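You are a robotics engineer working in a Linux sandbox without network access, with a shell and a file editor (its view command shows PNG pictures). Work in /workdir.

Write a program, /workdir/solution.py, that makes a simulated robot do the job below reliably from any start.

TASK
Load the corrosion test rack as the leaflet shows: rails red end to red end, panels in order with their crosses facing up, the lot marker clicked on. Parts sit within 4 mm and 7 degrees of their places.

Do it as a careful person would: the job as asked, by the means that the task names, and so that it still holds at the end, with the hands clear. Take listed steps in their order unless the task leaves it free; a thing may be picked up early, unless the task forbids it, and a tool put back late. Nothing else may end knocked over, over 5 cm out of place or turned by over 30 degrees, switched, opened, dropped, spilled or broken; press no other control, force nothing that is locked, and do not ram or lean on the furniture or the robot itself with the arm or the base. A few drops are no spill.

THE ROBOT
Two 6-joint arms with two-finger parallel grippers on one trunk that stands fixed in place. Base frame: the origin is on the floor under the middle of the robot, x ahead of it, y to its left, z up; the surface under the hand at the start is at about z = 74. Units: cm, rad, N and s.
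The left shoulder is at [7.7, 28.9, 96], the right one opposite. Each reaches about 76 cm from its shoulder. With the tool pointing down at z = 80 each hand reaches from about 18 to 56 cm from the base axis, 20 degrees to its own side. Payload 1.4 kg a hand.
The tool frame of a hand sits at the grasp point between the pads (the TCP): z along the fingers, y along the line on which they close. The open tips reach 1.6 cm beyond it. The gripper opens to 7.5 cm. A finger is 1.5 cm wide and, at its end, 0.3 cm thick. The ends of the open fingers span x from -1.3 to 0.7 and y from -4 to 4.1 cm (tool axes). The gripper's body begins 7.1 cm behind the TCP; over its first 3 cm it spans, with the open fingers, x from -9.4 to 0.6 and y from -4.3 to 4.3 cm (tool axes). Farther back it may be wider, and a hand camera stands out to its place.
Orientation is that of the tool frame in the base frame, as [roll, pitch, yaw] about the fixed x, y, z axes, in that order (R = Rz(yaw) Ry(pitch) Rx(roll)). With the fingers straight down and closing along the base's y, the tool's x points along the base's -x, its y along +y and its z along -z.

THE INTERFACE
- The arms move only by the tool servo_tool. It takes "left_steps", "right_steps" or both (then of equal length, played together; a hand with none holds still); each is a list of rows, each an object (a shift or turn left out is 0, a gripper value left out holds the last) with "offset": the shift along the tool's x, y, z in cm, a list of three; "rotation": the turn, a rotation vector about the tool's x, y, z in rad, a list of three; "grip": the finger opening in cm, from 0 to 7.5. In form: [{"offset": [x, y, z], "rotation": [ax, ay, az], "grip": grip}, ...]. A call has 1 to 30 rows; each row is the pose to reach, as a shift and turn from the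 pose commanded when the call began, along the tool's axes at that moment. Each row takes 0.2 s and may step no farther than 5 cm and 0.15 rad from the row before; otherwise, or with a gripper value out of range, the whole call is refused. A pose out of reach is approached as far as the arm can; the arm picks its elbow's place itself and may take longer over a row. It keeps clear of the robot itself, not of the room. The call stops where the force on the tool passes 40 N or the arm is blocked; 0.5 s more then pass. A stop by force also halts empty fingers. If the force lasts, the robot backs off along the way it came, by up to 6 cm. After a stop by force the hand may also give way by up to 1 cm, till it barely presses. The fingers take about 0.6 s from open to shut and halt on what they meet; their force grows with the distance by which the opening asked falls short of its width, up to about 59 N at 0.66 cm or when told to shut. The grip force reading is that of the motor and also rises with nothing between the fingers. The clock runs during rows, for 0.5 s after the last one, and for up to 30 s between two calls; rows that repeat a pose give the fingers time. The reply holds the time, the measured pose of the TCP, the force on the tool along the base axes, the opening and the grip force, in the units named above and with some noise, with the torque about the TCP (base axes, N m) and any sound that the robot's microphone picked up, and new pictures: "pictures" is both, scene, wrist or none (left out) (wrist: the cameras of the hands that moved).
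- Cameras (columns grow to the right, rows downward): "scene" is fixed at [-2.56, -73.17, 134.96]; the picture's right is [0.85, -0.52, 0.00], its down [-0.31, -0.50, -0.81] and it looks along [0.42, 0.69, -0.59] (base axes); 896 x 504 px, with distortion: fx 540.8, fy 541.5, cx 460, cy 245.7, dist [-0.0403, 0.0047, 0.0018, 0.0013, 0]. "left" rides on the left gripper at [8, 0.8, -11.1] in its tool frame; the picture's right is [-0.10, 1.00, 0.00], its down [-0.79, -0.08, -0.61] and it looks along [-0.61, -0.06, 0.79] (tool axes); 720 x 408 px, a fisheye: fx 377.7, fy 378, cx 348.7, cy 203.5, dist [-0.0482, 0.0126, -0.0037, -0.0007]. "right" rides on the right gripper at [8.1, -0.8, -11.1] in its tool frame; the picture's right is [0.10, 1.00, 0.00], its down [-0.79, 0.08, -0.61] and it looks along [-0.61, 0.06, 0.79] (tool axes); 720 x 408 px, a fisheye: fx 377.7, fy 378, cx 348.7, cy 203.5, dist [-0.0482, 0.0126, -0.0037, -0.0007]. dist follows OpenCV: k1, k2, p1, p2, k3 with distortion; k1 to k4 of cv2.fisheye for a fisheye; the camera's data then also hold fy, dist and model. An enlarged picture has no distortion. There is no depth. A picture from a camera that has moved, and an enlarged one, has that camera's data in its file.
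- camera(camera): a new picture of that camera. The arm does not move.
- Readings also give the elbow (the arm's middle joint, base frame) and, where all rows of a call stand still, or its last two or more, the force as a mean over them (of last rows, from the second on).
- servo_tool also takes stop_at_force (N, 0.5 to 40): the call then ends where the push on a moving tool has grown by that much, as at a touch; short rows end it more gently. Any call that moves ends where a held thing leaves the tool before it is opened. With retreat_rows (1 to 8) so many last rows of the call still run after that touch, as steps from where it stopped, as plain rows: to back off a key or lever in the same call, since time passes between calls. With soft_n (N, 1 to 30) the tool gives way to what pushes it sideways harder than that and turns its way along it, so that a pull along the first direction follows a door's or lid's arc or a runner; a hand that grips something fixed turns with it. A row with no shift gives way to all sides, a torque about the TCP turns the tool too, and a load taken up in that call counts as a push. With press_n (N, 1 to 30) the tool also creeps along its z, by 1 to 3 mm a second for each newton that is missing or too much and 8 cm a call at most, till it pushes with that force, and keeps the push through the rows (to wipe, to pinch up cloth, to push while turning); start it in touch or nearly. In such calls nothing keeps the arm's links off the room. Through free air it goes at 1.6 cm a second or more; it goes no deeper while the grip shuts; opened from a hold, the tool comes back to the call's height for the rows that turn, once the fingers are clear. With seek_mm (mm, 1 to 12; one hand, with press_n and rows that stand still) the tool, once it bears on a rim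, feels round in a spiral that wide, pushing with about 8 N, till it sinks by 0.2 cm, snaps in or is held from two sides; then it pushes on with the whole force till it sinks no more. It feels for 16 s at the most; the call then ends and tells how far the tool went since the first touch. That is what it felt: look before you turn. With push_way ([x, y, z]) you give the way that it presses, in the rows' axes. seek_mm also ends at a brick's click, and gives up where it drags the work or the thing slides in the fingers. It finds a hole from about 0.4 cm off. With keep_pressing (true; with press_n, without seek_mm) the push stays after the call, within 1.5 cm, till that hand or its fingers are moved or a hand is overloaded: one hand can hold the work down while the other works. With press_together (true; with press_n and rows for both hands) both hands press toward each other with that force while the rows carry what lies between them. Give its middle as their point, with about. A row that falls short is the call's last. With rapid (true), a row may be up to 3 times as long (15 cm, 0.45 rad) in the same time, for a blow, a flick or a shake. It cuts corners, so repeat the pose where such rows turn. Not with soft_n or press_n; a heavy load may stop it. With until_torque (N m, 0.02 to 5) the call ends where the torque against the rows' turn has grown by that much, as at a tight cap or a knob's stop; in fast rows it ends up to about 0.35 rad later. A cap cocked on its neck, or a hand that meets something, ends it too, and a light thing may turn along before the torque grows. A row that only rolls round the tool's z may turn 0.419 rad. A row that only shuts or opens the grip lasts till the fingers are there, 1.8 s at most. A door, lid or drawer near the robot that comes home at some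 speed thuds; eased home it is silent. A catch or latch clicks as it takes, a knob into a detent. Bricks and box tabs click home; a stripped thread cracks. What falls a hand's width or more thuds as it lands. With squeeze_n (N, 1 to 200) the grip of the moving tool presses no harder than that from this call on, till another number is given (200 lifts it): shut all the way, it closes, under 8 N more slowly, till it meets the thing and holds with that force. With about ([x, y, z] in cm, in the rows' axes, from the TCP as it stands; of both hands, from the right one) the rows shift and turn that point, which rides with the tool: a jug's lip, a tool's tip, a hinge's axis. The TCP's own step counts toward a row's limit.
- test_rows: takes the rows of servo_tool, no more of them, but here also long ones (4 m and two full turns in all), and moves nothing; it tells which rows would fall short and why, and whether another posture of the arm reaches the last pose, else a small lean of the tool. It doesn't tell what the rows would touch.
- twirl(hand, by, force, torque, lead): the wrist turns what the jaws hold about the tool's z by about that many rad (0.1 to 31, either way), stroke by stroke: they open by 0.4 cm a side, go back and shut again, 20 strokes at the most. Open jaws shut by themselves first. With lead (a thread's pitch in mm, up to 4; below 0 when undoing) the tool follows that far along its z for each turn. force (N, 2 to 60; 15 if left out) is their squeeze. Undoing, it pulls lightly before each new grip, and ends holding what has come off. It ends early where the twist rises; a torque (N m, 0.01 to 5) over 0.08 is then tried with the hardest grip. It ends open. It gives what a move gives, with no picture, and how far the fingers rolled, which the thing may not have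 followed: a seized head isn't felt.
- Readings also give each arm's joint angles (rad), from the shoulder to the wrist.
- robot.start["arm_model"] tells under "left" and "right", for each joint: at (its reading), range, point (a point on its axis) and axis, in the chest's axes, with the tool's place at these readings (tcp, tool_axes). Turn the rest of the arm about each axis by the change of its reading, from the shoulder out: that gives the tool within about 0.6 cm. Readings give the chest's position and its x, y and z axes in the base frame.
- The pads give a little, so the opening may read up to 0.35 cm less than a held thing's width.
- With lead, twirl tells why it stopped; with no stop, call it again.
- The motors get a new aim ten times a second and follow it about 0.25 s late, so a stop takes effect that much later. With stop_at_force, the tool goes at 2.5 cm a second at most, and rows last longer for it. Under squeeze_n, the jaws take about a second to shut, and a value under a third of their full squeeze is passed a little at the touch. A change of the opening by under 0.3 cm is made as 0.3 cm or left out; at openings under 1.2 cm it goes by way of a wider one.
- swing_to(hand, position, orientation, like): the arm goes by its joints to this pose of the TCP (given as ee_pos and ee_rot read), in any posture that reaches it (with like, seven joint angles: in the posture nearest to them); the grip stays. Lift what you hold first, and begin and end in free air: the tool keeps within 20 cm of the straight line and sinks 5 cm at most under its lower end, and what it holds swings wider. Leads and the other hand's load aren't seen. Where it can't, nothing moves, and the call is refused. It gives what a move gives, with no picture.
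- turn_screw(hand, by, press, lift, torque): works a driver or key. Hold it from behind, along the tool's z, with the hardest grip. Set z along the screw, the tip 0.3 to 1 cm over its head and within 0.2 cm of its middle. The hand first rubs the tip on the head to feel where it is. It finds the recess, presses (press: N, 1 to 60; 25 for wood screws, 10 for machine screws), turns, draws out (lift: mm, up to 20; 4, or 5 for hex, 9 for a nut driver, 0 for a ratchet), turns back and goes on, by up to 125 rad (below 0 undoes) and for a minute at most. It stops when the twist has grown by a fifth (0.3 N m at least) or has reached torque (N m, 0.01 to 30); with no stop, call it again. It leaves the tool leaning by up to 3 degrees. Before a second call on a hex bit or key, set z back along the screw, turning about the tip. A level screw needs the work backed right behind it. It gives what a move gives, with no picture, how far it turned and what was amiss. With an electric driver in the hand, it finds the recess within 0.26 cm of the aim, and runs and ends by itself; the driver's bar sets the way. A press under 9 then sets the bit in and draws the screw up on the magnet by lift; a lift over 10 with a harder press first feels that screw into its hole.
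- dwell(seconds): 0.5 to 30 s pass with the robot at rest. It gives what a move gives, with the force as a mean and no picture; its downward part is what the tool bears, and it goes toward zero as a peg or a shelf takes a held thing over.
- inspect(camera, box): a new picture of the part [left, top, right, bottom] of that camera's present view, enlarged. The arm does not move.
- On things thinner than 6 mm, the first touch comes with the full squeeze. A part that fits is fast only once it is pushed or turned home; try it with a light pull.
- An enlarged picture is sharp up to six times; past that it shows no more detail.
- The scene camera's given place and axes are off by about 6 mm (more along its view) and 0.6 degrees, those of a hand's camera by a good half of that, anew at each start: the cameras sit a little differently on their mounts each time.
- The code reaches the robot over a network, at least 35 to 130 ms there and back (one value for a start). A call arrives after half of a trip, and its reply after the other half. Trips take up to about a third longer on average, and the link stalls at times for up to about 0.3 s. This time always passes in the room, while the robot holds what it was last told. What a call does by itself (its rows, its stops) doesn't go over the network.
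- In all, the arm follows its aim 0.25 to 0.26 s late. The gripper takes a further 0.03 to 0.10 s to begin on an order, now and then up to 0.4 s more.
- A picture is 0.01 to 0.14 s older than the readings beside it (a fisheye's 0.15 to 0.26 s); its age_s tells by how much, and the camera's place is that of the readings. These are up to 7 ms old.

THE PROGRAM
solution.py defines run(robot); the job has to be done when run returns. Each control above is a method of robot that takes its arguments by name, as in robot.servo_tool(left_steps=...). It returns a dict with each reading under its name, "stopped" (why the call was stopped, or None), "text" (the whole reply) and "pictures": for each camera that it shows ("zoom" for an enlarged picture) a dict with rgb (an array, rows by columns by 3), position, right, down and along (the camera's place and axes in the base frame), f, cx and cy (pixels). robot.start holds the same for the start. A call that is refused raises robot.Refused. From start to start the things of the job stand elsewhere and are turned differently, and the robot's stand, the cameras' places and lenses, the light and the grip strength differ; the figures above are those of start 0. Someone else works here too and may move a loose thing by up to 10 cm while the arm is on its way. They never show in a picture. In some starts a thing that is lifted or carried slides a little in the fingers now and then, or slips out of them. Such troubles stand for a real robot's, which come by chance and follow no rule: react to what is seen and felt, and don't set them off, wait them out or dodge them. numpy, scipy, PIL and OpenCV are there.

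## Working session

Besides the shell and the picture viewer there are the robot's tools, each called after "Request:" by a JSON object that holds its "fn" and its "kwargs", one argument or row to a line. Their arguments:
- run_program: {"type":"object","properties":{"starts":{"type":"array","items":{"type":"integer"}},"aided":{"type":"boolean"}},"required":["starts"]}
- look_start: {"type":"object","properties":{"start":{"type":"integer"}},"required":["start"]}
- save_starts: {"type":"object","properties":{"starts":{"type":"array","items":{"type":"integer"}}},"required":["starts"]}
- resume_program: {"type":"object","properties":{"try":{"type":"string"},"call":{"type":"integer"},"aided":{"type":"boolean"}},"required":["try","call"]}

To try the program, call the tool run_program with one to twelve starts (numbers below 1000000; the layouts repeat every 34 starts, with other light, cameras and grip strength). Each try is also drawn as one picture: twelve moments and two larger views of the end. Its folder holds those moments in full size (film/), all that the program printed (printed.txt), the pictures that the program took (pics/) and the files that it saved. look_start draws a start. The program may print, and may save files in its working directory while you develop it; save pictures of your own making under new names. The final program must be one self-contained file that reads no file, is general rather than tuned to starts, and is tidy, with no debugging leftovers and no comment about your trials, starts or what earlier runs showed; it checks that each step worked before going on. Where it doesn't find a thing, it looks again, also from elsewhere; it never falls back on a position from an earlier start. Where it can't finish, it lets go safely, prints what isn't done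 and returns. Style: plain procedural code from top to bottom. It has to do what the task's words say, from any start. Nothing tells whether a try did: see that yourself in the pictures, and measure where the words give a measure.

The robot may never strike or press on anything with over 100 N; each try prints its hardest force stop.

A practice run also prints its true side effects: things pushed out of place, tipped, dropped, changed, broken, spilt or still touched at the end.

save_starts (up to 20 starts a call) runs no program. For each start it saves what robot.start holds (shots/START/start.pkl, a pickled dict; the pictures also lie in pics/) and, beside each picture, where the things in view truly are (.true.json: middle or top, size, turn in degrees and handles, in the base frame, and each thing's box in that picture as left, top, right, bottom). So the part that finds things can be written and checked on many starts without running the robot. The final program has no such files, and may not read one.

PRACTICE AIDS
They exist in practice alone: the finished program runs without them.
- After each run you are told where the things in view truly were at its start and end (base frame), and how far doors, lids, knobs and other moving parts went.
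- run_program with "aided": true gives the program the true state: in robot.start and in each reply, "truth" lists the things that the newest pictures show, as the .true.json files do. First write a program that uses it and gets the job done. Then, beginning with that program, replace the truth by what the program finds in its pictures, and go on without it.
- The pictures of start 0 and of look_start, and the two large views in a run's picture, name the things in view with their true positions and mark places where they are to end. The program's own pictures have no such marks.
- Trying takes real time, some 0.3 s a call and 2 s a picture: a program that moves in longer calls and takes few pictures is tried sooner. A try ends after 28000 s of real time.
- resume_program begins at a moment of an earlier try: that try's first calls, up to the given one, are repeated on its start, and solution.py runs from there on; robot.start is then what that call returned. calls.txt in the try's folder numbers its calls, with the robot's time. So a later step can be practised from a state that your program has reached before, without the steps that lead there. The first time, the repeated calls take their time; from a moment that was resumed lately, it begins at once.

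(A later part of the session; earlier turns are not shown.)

Request:
{"fn": "resume_program", "kwargs": {
  "try": "018_start14",
  "call": 480
}}

```text
start 14: the program ran to its end; ended at 717 s after 4 calls; force stops 0; side effects: corrosion marker is still touched; picture: runs/019_start14/film.png
truly, at the start (base frame, cm): panel rack base middle [46.5, -14.0, 77.4], turned -90.0 degrees; slotted rail middle [37.0, -14.0, 76.7], turned -90.0 degrees; slotted rail middle [56.0, -14.0, 76.7], turned 90.0 degrees; zinc plated test panel middle [47.5, -41.0, 78.9], turned 180.0 degrees; copper plated test panel middle [54.5, 5.0, 78.9], turned 0.0 degrees; black oxide test panel middle [54.5, -33.0, 78.9], turned 180.0 degrees; blue painted test panel middle [47.5, 13.0, 78.9], turned 180.0 degrees; yellow painted test panel middle [40.5, -33.0, 78.9], turned 0.0 degrees; green painted test panel middle [40.5, 5.0, 78.9], turned 180.0 degrees; lot marker middle [37.8, -44.7, 76.1], turned -10.0 degrees; corrosion test kit board middle [44.5, -14.0, 75.3], turned -90.0 degrees; red banana plug middle [55.2, 24.5, 74.6], turned -90.0 degrees; red banana plug middle [55.2, 28.5, 74.6], turned -90.0 degrees
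truly, at the end (base frame, cm): panel rack base middle [46.7, -13.8, 77.4], turned -89.0 degrees; slotted rail middle [48.2, -13.8, 78.2], turned -89.0 degrees; slotted rail middle [45.2, -13.8, 78.2], turned -89.0 degrees; zinc plated test panel middle [46.6, -5.6, 81.5], turned -89.0 degrees; copper plated test panel middle [46.7, -8.5, 81.5], turned -89.0 degrees; black oxide test panel middle [46.8, -11.4, 81.5], turned -89.0 degrees; blue painted test panel middle [46.7, -14.3, 81.5], turned -89.0 degrees; yellow painted test panel middle [46.9, -17.2, 81.5], turned -89.0 degrees; green painted test panel middle [46.9, -20.1, 81.5], turned -89.0 degrees; lot marker middle [46.9, -25.2, 80.1], turned -130.0 degrees; corrosion test kit board middle [44.5, -14.0, 75.3], turned -90.0 degrees; black banana plug middle [55.2, -52.5, 74.6], turned -90.0 degrees; leaflet middle [74.5, -16.9, 87.3], turned -97.0 degrees; black banana plug middle [55.2, -56.5, 74.6], turned -90.0 degrees; green banana plug middle [55.2, -61.0, 74.6], turned -90.0 degrees; black test lead middle [70.6, -54.5, 74.3]
down 712.5 [ 0.01 -0.    0.94] [-0.  0.  1.] F [-2.   0.7  1.6] ["right joints allow a turn about the tool's z of: [3.142, -1.047]"]
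seek 715.9 [0.28 0.37 0.19] [-0.05 -0.06  1.  ] F [-0.7 -1.5  0.9] ["right joints allow a turn about the tool's z of: [3.142, -1.047]", 'the right tool went since the first touch: [0.08, 0.17, -0.81]', 'stopped in row 5 (right hand): it sank and bears again, or is held from two sides; the commanded pose is now the measured one']
still 717.1 [0.28 0.37 0.16] [-0.05 -0.06  1.  ] F [ 0.3 -0.9  1.1] ["right joints allow a turn about the tool's z of: [3.142, -1.047]"]
seen [0.31 0.43 0.18] [-0.05 -0.06  1.  ]
```

```bash
cd /workdir && ls src dev runs && wc -l src/*.py && cat src/10_head.py src/20_shapes.py src/80_job.py
```

```text
dev:
a1.py
a2.py
acc.py
bundle.py
cal1.py
cal2.py
cal3.py
cal4.py
cal5.py
cal6.py
cal7.py
dbg.py
e1.py
e2.py
e3.py
ed.py
eng0.py
explib.py
explib2.py
geom.py
kin.py
ld.py
lib.py
mock0.py
mont.py
o1.py
p1.py
p2.py
p3.py
p4.py
rs.py
slab.py
t1.py
t10.py
t11.py
t12.py
t2.py
t3.py
t4.py
t5.py
t6.py
t7.py
t8.py
t9.py
x1.py
x2.py
x20.py
x21.py
x3.py

runs:
015_start1
015_start11
015_start14
015_start15
015_start22
015_start23
015_start26
015_start29
015_start3
015_start4
015_start5
015_start7
016_start1
016_start11
016_start14
016_start15
016_start22
016_start23
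016_start26
016_start29
016_start3
016_start4
016_start5
016_start7
017_start7
018_start1
018_start11
018_start14
018_start15
018_start26
018_start3
018_start4
018_start7
019_start14

src:
10_head.py
20_shapes.py
30_arm.py
40_motion.py
50_vision.py
60_find.py
70_plan.py
75_look.py
80_job.py
    88 src/10_head.py
   119 src/20_shapes.py
   156 src/30_arm.py
   217 src/40_motion.py
   222 src/50_vision.py
   315 src/60_find.py
   281 src/70_plan.py
   251 src/75_look.py
   332 src/80_job.py
  1981 total
"""Loads the corrosion test rack: two rails, six panels and the lot marker.

The program keeps a 3-D model of the kit and fits its edges to the pictures. That tells where
the things lie, where a hand truly is and how a part sits in the fingers. Grasps and paths are
chosen against the same model. Lengths are in cm; a pose is a 4 x 4 matrix.
"""
import cv2
import numpy as np
from numpy.linalg import inv, norm
from scipy.optimize import linear_sum_assignment
from scipy.spatial import ConvexHull
from scipy.spatial.transform import Rotation

HANDS = ('left', 'right')
OTHER = {'left': 'right', 'right': 'left'}
PANELS = ('zinc', 'copper', 'black', 'blue', 'yellow', 'green')  # from the red end, as in the leaflet
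RAILS = ('first rail', 'second rail')
ORDER = RAILS + PANELS + ('marker',)
TABLE_Z, BOARD_Z = 74.0, 75.2
X, Y, Z = np.eye(3)

STATE = {}   # the robot, the scene camera and other things that are learned as the job goes on
ARMS = {}    # for each hand: its readings, what it holds and how far the readings are off
THINGS = {}  # for each thing that has been found: its kind, its pose and the hand that holds it
CACHE = {}
RANDOM = np.random.default_rng(0)


# ---------------------------------------------------------------- poses

def frame(shift=(0, 0, 0), turn=(0, 0, 0)):
    """A pose from a shift and a rotation vector; either may be a stack."""
    shift, turn = np.broadcast_arrays(np.asarray(shift, float), np.asarray(turn, float))
    pose = np.zeros(shift.shape[:-1] + (4, 4))
    pose[..., :3, :3] = Rotation.from_rotvec(turn.reshape(-1, 3).copy()).as_matrix().reshape(shift.shape + (3,))
    pose[..., :3, 3] = shift
    pose[..., 3, 3] = 1
    return pose


def from_axes(y, z, origin):
    pose = np.eye(4)
    pose[:3] = np.column_stack([np.cross(y, z), y, z, origin])
    return pose


def turn_of(pose):
    return Rotation.from_matrix(pose[..., :3, :3].reshape(-1, 3, 3)).as_rotvec().reshape(pose.shape[:-2] + (3,))


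def apply(pose, points):
    return np.asarray(points, float) @ np.swapaxes(pose[..., :3, :3], -1, -2) + pose[..., None, :3, 3]


def shifted(pose, shift):
    return frame(shift) @ pose


def moved(pose, change):
    """The pose after a shift and a turn about its own origin, both in base axes."""
    new = frame(turn=change[..., 3:]) @ pose
    new[..., :3, 3] = pose[..., :3, 3] + change[..., :3]
    return new


def change_of(old, new):
    return np.concatenate([new[..., :3, 3] - old[..., :3, 3], turn_of(new @ inv(old))], -1)


def apart(one, other):
    """The distance and the angle between two poses."""
    change = change_of(one, other)
    return norm(change[..., :3], axis=-1), norm(change[..., 3:], axis=-1)


def unit(vectors):
    return vectors / np.maximum(norm(vectors, axis=-1, keepdims=True), 1e-9)


def in_parts(work, stack, size=400):
    """Works through a long stack part by part, which takes little memory."""
    return np.concatenate([work(stack[first:first + size]) for first in range(0, len(stack), size)])


def cached(key, make):
    if key not in CACHE:
        CACHE[key] = make()
    return CACHE[key]


# ---------------------------------------------------------------- shapes
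# A shape is a list of convex solids, each with its paint. Base and rail have their red end at -x,
# a panel has its cross at +x, and the marker has its hole at -z.

LEAN, SAG = np.radians(20), np.radians(2.3)  # of a slot, and of a panel that rests in it beyond that
SLOTS = -7.381 + 2.897 * np.arange(6)  # along a rail, at its top
SLOT_FLOOR, RACK_FLOOR, RACK_TOP, PEG_X = 1.34, 1.55, 3.4, 11.4
PANEL_HOLDERS = ((3, -27), (10, 19), (10, -19), (3, 27), (-4, -19), (-4, 19))  # on the board
RAIL_HOLDERS = (-7.5, 11.5)
FINGER = ((1.46, -0.67, 0.54, 0.0, 0.29), (-1.24, -2.93, 0.65, 0.06, 0.74), (-5.5, -7.24, 0.6, 0.45, 2.5))


def block(x0, x1, y0, y1, z0, z1):
    return [(x, y, z) for x in (x0, x1) for y in (y0, y1) for z in (z0, z1)]


def lathe(x, y, rings, sides=16):
    return [(x + r * np.cos(a), y + r * np.sin(a), z) for r, z in rings for a in np.arange(sides) * 2 * np.pi / sides]


def holder_solids(x, y, outer, inner, height):
    walls = [block(x + s * inner[0], x + s * outer[0], y - outer[1], y + outer[1], 0, height) for s in (-1, 1)]
    walls += [block(x - inner[0], x + inner[0], y + s * inner[1], y + s * outer[1], 0, height) for s in (-1, 1)]
    return [(wall, 'white') for wall in walls]


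def board_solids():
    solids = [(block(-16, 16, -35, 35, TABLE_Z - BOARD_Z, 0), 'wood')]
    for x, y in PANEL_HOLDERS:
        solids += holder_solids(x, y, (0.703, 3.103), (0.178, 2.56), 1.42)
    for x in RAIL_HOLDERS:
        solids += holder_solids(x, 0, (0.882, 10.48), (0.469, 10.07), 0.72)
    return solids


def base_solids():
    low, top, edge = RACK_FLOOR, RACK_TOP, RACK_TOP - 0.15
    teeth = [[(t * y, z) for t in (-1, 1) for y, z in ((1.063, low), (1.063, edge), (0.92, top))]]
    teeth += [[(t * y, z) for y, z in ((3.275, low), (3.275, top), (2.08, top), (1.937, edge), (1.937, low))]
              for t in (-1, 1)]
    solids = [(block(-12.467, 12.467, -3.275, 3.275, 0.95, low), 'grey'),
              (lathe(PEG_X, 0, ((0.4, top), (0.4, 4.3), (0.3, 4.4))), 'grey')]
    for s, paint in ((-1, 'red'), (1, 'grey')):
        solids.append((block(s * 10.067, s * 12.467, -3.275, 3.275, low, top), paint))
        solids += [([(s * x, y, z) for x in (9.186, 10.067) for y, z in tooth], paint) for tooth in teeth]
        solids.append((block(-9.186, 9.186, s * 2.778, s * 3.275, low, top), 'grey'))
        solids += [(lathe(s * 11.43, y, ((0.77, 0), (0.77, 0.95)), 12), 'grey') for y in (-2.42, 2.42)]
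    return solids


def rail_solids():
    def wall(slot, side):
        return [(slot + (3 - z) * np.tan(LEAN) + side * half, z) for half, z in ((0.2, SLOT_FLOOR), (0.2, 2.84), (0.33, 3))]

    starts = [[(-10, SLOT_FLOOR), (-10, 3)]] + [wall(slot, 1) for slot in SLOTS]
    ends = [wall(slot, -1) for slot in SLOTS] + [[(10, SLOT_FLOOR), (10, 3)]]
    teeth = [[(x, y, z) for x, z in start + end for y in (-0.4, 0.4)] for start, end in zip(starts, ends)]
    return [(teeth[0], 'red')] + [(solid, 'white') for solid in teeth[1:] + [block(-10, 10, -0.4, 0.4, 0, SLOT_FLOOR)]]


def finger_solids(opening):
    solids = []
    for s in (-1, 1):
        cuts = [block(x0, x1, s * (opening / 2 + y0), s * (opening / 2 + y1), z, z)[::2] for z, x0, x1, y0, y1 in FINGER]
        solids += [(cuts[0] + cuts[1], 'dark'), (cuts[1] + cuts[2], 'dark')]
    return solids


def palm_solids(opening):
    roots = [block(-9.4, 0.9, s * (opening / 2 - 0.1), s * (opening / 2 + 2.7), -7.2, -5.4) for s in (-1, 1)]
    return [(solid, 'dark') for solid in roots + [block(-9.4, 0.6, -5, 5, -10, -6.7)]]


SOLIDS = {
    'board': board_solids,
    'base': base_solids,
    'rail': rail_solids,
    'fingers': finger_solids,
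    'palm': palm_solids,
    'panel': lambda: [(block(-0.15, 0.15, -2.5, 2.5, 0, 7.5), 'coat')],
    'marker': lambda: [(lathe(0, 0, ((0.84, -1.3), (0.9, -1.24), (0.9, 1.24), (0.84, 1.3)), 24), 'orange')],
    'leaflet': lambda: [([(x + d, y, z) for x, z in ((0, 0), (14.6, 26.5)) for d in (0, 0.2) for y in (-21, 21)], 'paper')],
    'chest': lambda: [(block(-7.7, 17, -43.5, 43.5, 80, 86), 'dark'), (lathe(-5, 0, ((3, 86), (3, 170)), 8), 'dark')],
    'link': lambda length, radius: [(lathe(0, 0, ((radius, -radius), (radius, length + radius)), 8), 'dark')],
}


def shape(kind, *sizes):
    """The solids of a kind of thing as sets of planes, and points along their edges."""
    def make():
        solids, points, ways = [], [], []
        for corners, paint in SOLIDS[kind](*sizes):
            corners = np.array(corners, float)
            hull = ConvexHull(corners)
            same = np.abs(hull.equations[:, None] - hull.equations).max(-1) < 1e-3
            planes = hull.equations[~np.tril(same, -1).any(1)]
            middle = corners.mean(0)
            solids.append(dict(planes=planes, paint=paint, middle=middle, radius=norm(corners - middle, axis=1).max()))
            corners = corners[hull.vertices]
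            on = (np.abs(corners @ planes[:, :3].T + planes[:, 3]) < 2e-3).astype(int)
            for a, b in corners[np.argwhere(np.triu(on @ on.T >= 2, 1))]:
                length = norm(b - a)
                count = max(1, int(length / (0.22 * max(1, np.sqrt(length / 5)))))
                points += [a + (b - a) * (k + 0.5) / count for k in range(count)]
                ways += [(b - a) / length] * count
        return dict(solids=solids, points=np.array(points), ways=np.array(ways))
    return cached(('shape', kind) + sizes, make)


def seat_pose(name, side=1):
    """Where a part belongs, in the frame of the base."""
    if name in RAILS:
        return frame((0, 1.5 * side, RACK_FLOOR))
    if name in PANELS:
        foot = SLOT_FLOOR + 0.05
        return frame((SLOTS[PANELS.index(name)] + (3 - foot) * np.tan(LEAN), 0, RACK_FLOOR + foot), -LEAN * Y)
    return frame((PEG_X, 0, RACK_TOP + 1.3))


# ---------------------------------------------------------------- handling the parts

ENTRY = {'rail': RACK_TOP - RACK_FLOOR, 'panel': 1.72, 'marker': 1.0}  # how deep a part goes in
MAX_SETBACKS = 7  # for each part


def raised(pose, height):
    return shifted(pose, height * way_out(pose))


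def carry_to(name, pose, step=1.5, **options):
    return move_line(THINGS[name]['hand'], pose @ inv(THINGS[name]['hold']), step, **options)


def close_on(hand, name, grasp, width):
    """Shuts the fingers on a thing, which lines up with their pads."""
    thing = THINGS[name]
    hold = between_pads(inv(tool_pose(hand)) @ thing['pose'], grasp)
    log('closing', name, change_of(np.eye(4), inv(tool_pose(hand)) @ thing['pose'] @ grasp) * [1, 1, 1, 57, 57, 57])  #DBG
    set_grip(hand, 0, 6)
    if is_empty(hand, width) or ARMS[hand]['opening'] > width + 0.25:
        set_grip(hand, wide_opening(width), 4)
        if thing['hand']:
            raise Stuck('the fingers missed the ' + name)
        lose(name, 'the fingers missed the %s')
    thing.update(hand=hand, width=width, seated=False, grasp=grasp, hold=hold)
    carry_along()


def let_go(hand, way):
    name = load_of(hand)
    set_grip(hand, release_opening(THINGS[name]['width']), 4)
    THINGS[name]['hand'] = None
    for height in (2.5, HOVER - 2.5):
        move_line(hand, shifted(tool_pose(hand), height * way), 0.8)


def pick(name, hand, grasp, lean, width):
    thing = THINGS[name]
    planned = thing['pose']
    lowest = -0.12 if thing['kind'] == 'panel' and abs(planned[2, 0]) > 0.9 else 0

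    def tool_at(height):
        return shifted(thing['pose'] @ lean @ grasp, height * way_out(planned))

    set_grip(hand, wide_opening(width))
    travel(hand, tool_at(HOVER))
    for stage in range(3):
        view = look(hand)
        there = examine(name, [view])
        if stage < 2 and there is False:
            lose(name)
        if stage == 0:
            notice_changes(view)
            read_marks([view], thing)
        distance, angle = apart(planned, thing['pose'])
        if distance > 1 or angle > 0.25:
            raise Stuck('the %s lies otherwise than thought' % name)
        if stage == 0:
            move_line(hand, tool_at(2.5), 0.7, share=0.4)
        elif stage == 1 and not feel_along(hand, [tool_at(0)]):
            raise Stuck('the hand met something above the ' + name)
    if apart(tool_pose(hand), tool_at(lowest))[0] > 0.11:
        move_line(hand, tool_at(lowest))
    close_on(hand, name, lean @ grasp if thing['kind'] == 'marker' else grasp, width)
    move_line(hand, shifted(tool_pose(hand), (2 if name == 'base' else HOVER) * way_out(planned)), 0.6)
    check_hold(name, [look(hand)])


def rail_way(seat, hold, hand):
    """A rail has little play along its length: one end goes in first and slides up to the wall, then the other follows."""
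    ways = []
    for end in (1, -1):
        corner = frame((10 * end, 0, 0.6))
        tilted = [frame((x * end, 0, z)) @ corner @ frame(turn=tilt * end * Y) @ inv(corner) for x, z, tilt in
                  ((-0.3, 2.25, 0.06), (-0.3, 1.25, 0.06), (0.27, 1.25, 0.06), (0.25, 1.25, 0), (0.2, 1.0, 0), (0.03, 0.7, 0), (0, -0.05, 0))]
        ways.append(np.array(tilted))
    return max(ways, key=lambda way: solve(hand, seat @ way @ inv(hold))[1].min())


def insert(name, hand, goal, final):
    """Lines a held part up over a place on the base, by eye, and lowers it in by feel."""
    thing = THINGS[name]
    kind, seat, planned = thing['kind'], inv(THINGS['base']['pose']) @ goal, goal @ inv(thing['hold'])
    way = rail_way(goal, thing['hold'], hand) if kind == 'rail' else frame(np.outer([ENTRY[kind] + 0.4, -0.05], Z))
    edge = thing['shape']['points'][thing['shape']['points'][:, 2] < thing['shape']['points'][:, 2].min() + 0.01]

    def target(offset=np.eye(4)):
        return THINGS['base']['pose'] @ seat @ offset

    travel(hand, raised(goal, HOVER) @ inv(thing['hold']))
    for stage in range(6):
        views = [look(hand)] + (close_up(STATE['scene'], middle_of(thing) - 2 * Z, 11) if stage == 1 else [])
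        plain = check_hold(name, views)
        if stage == 1 and (STATE['setbacks'] or not plain):
            views += side_views(thing)
            check_hold(name, views)
            park(OTHER[hand])
        if examine('base', views) is False:
            lose('base')
        if stage == 0:
            notice_changes(views[0])
        distance, angle = apart(planned, target() @ inv(thing['hold']))
        if distance > 0.8 or angle > 0.1:
            raise Stuck('the %s or the base has shifted' % name)
        miss = inv(target(way[0])) @ thing['pose']
        error = norm((apply(miss, edge) - edge)[:, :2], axis=1).max()
        log('stage', stage, miss[:3, 3], turn_of(miss) * 57, 'error', error)  #DBG
        if stage >= 2 and error < 0.07 + 0.02 * (stage - 2):
            break
        for height in (1.2,) if stage == 0 else (0.7, 0.35, 0):
            carry_to(name, raised(target(way[0]), height), 0.7, share=0.4)
    STATE['clicked'] = STATE['clicked'] and name != 'marker'
    feel_along(hand, [target(offset) @ inv(thing['hold']) for offset in way[1:]])
    views = [look(hand)]
    check_hold(name, views)
    examine('base', views)
    miss = inv(target()) @ thing['pose']
    log('inserted', miss[:3, 3], turn_of(miss) * 57)  #DBG
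    if miss[2, 3] > 0.35:
        carry_to(name, raised(thing['pose'], 3), 0.5)
        raise Stuck('the %s did not go in' % name)
    sag = frame(turn=-SAG * Y * (kind == 'panel') * np.sign(seat[0, 0]))
    thing.update(seated=final, seat=seat @ sag, pose=target(sag))
    let_go(hand, way_out(goal))
    if final and not check_seat(name, [look(hand)] + close_up(STATE['scene'], middle_of(thing), 11)):
        check_seat(name, side_views(thing))


def check_seat(name, views):
    """Checks that a part sits in its place; if not, it counts as loose again. Tells whether the views showed it well."""
    thing, fits = THINGS[name], []
    if not views:
        return False
    examine('base', views)
    for shift, turn in ((0.12, 0.01 if name in RAILS else 0.03), (0.5, 0.04 if name in RAILS else 0.12)):
        motion, found, counts, left = fit(views, [thing], middle_of(thing), doubt_of(shift, turn))
        fits.append((found[0] * min(1, counts[0] / 15), counts[0], motion @ thing['pose']))
    seen = dict(thing)
    there = believe(views, seen, *fits)
    lean = norm(np.cross(seen['pose'][:3, 2], thing['pose'][:3, 2]))
    log('seat check', name, there, middle_of(seen) - middle_of(thing), lean * 57, 'spread', spread_of(thing, left), len(views))  #DBG
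    if there is False:
        lose(name)
    if norm(middle_of(seen) - middle_of(thing)) > 0.38 or lean > 0.08:
        thing.update(seated=False, pose=seen['pose'])
        raise Stuck('the %s does not sit right' % name)
    return bool(there) and spread_of(thing, left) < 0.15


def click_marker():
    """Pushes the marker home with shut fingertips, a little harder each time, until it is heard to click."""
    marker = THINGS['marker']
    pushes = np.array([from_axes(Y, np.sin(t) * X - np.cos(t) * Z, (1.3 + 0.3 * np.abs(np.sin(t))) * Z) @ frame(-TIP * Z)
                       for t in np.radians(np.arange(-45, 46, 15))])
    poses = THINGS['base']['pose'] @ seats_of('marker')
    costs = np.array([reach_costs(hand, 'marker', poses, pushes, np.zeros(len(pushes)), float) for hand in HANDS])
    costs += 4 * pushes[:, 0, 2] ** 2 + RANDOM.uniform(0, 0.02 + 0.2 * STATE['setbacks'], costs.shape)
    if not np.isfinite(costs.min()):
        raise Stuck('no hand can press on the marker')
    side, turn, tilt = np.unravel_index(costs.argmin(), costs.shape)
    hand, push = HANDS[side], inv(marker['pose']) @ poses[turn] @ pushes[tilt]
    log('STEP press', hand, tilt, costs.min())  #DBG
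    park(OTHER[hand])
    set_grip(hand, 0, 4)
    travel(hand, shifted(marker['pose'] @ push, 4 * Z))
    for height in (1.0, 0.3):
        check_seat('marker', [look(hand)])
        move_line(hand, shifted(marker['pose'] @ push, height * Z), 0.5, share=0.4)
    resting = ARMS[hand]['force'][2]
    for step in [0.6] + [0.3] * 15:
        drift = (tool_pose(hand) - marker['pose'] @ push)[:3, 3] * (1, 1, 0)
        stopped = follow(hand, line(ARMS[hand]['order'], shifted(ARMS[hand]['order'], -0.5 * drift - step * Z), 0.15), 0)['stopped']
        if STATE['clicked'] or stopped or ARMS[hand]['force'][2] - resting > 35:
            break
    move_line(hand, shifted(marker['pose'] @ push, 0.5 * Z), 0.3, share=0)
    move_line(hand, shifted(marker['pose'] @ push, HOVER * Z), 0.8)
    check_seat('marker', [look(hand)])
    if not STATE['clicked']:
        raise Stuck('the marker did not click')


def set_down(name, hand, goal):
    thing = THINGS[name]
    travel(hand, raised(goal, HOVER if name != 'base' else 2) @ inv(thing['hold']))
    for height in (1.0, -0.05):
        view = look(hand)
        check_hold(name, [view])
        notice_changes(view)
        carry_to(name, raised(goal, height), 0.4, share=0.3 * (height > 0))
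    let_go(hand, Z)
    thing['pose'] = goal
    if examine(name, [look(hand)]) is False:
        lose(name)


def put_down(hand):
    """Lowers a part, as it is held, on to a free spot of the board and lets it go."""
    name = load_of(hand)
    thing, spots = THINGS[name], apply(THINGS['board']['pose'], RANDOM.uniform((-13, -32, 0), (13, 32, 0), (600, 3)))
    poses = frame(turn=RANDOM.uniform(-np.pi, np.pi, (600, 1)) * Z) @ thing['pose']
    corners = apply(poses, thing['shape']['points'])
    poses = shifted(poses, spots + (0.1 - corners[..., 2].min(1, keepdims=True)) * Z - corners.mean(1) * (1, 1, 0))
    poses = poses[clear_on_board(name, poses, 1.5)]
    if len(poses):
        costs = reach_costs(hand, name, poses, inv(thing['hold'])[None], np.array([thing['width']]), release_opening)[:, 0]
        if np.isfinite(costs.min()):
            goal = poses[(costs + 0.02 * apart(poses, thing['pose'])[0]).argmin()]
            travel(hand, raised(goal, HOVER) @ inv(thing['hold']))
            look(hand)
    feel_along(hand, [shifted(tool_pose(hand), (BOARD_Z - apply(thing['pose'], thing['shape']['points'])[:, 2].min()) * Z)])
    let_go(hand, Z)


def hand_over(name, giver, meeting, grasp, width):
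    thing, taker = THINGS[name], OTHER[giver]
    travel(giver, meeting @ inv(thing['hold']))
    check_hold(name, [look(giver)])
    set_grip(taker, wide_opening(width))
    travel(taker, thing['pose'] @ grasp @ frame(-HOVER * Z))
    for back in (2.5, 0, 0):
        view = new_view(taker)
        held = [thing] + [body for body in view['robot'] if body['name'] == giver + ' fingers']
        match = align_camera(view, 2 * reading_doubt(taker), tool_pose(taker)[:3, 3], held)
        log(' meet', match, change_of(tool_pose(taker), view['pose'] @ inv(ARMS[taker]['mount'])) * [1, 1, 1, 57, 57, 57])  #DBG
        snap('meet', view)  #DBG
        if match > 0.3:
            learn_error(taker, view['pose'] @ inv(ARMS[taker]['mount']), 0)
        if not feel_along(taker, [thing['pose'] @ grasp @ frame(-back * Z)]):
            raise Stuck('the hands met too early')
    old_width = thing['width']
    close_on(taker, name, grasp, width)
    set_grip(giver, wide_opening(old_width), 4)
    move_line(giver, tool_pose(giver) @ frame(-HOVER * Z), 0.8)
    park(giver)
    check_hold(name, [look(taker)])


# ---------------------------------------------------------------- the job

def is_done(name):
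    return is_seated(name) and (name != 'marker' or STATE['clicked'])


def take_step(name):
    """Does the next step towards having a part in its seat, or the base steady."""
    if missing():
        search()
    if THINGS[name]['seated']:
        return click_marker()
    unsteady = not base_is_steady() and not is_seated(RAILS[0]) and len(steady_poses()) > 0 and STATE['setbacks'] < 3
    name = load_of('left') or load_of('right') or ('base' if unsteady else name)
    make_sure_of(name, 3)
    step = plan(name, steady_poses() if name == 'base' else THINGS['base']['pose'] @ seats_of(name))
    if step is None:
        if THINGS[name]['hand']:
            put_down(THINGS[name]['hand'])
        lose(name, 'there is no way to bring the %s to its place')
    log('STEP', name, step['do'], step['hand'], step['cost'], step.get('width'), step['grasp'][:3, 2:].T.ravel() if 'grasp' in step else '')  #DBG
    park(OTHER[step['hand']])
    if step['do'] == 'pick':
        pick(name, step['hand'], step['grasp'], step['lean'], step['width'])
    elif step['do'] == 'hand over':
        hand_over(name, step['hand'], step['goal'], step['grasp'], step['width'])
    elif name == 'base' or (step['do'] == 'rest' and name not in PANELS):
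        set_down(name, step['hand'], step['goal'])
    else:
        insert(name, step['hand'], step['goal'], step['do'] == 'place')


def back_off():
    """After a setback: hands that are close to something rise clear."""
    for hand in HANDS:
        if free_space(hand, solve(hand, tool_pose(hand))[0][None])[0] < 1.5:
            move_line(hand, shifted(tool_pose(hand), 4 * Z), 0.7, stop_at_force=25)


def check_rack():
    """With the hands clear, looks whether every part is still in its place."""
    for hand in HANDS:
        park(hand)
    views = close_up(look('scene'), middle_of(THINGS['base']) + 3 * Z, 15)
    for name in ORDER:
        check_seat(name, views)


def load_rack():
    """Works through the parts in their order; after a setback it backs off, looks and plans anew."""
    setbacks, setback = dict.fromkeys(ORDER + (None,), 0), None
    while True:
        name = next((name for name in ORDER if not is_done(name)), None)
        STATE['setbacks'] = setbacks[name]
        try:
            if setback:
                back_off()
            setback = None
            if name is None:
                return check_rack()
            take_step(name)
        except Stuck as reason:
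            log('SETBACK', reason)  #DBG
            print('setback', name, reason)  #DBG
            setback = reason
            setbacks[name] += 1
            if setbacks[name] > MAX_SETBACKS:
                raise


def withdraw():
    """Puts down what is held and takes the hands clear."""
    for hand in HANDS:
        try:
            if load_of(hand):
                put_down(hand)
            back_off()
            park(hand)
        except Stuck as reason:
            print('The %s hand is not back at its side: %s.' % (hand, reason))


def run(robot):
    try:
        survey(robot)
        report()  #DBG
        load_rack()
    except Stuck as reason:
        print('Stopped: %s. Not done: %s.' % (reason, ', '.join(name for name in ORDER if not is_done(name)) or 'the last check'))
        if 'scene' in STATE:
            withdraw()
    report()  #DBG
```

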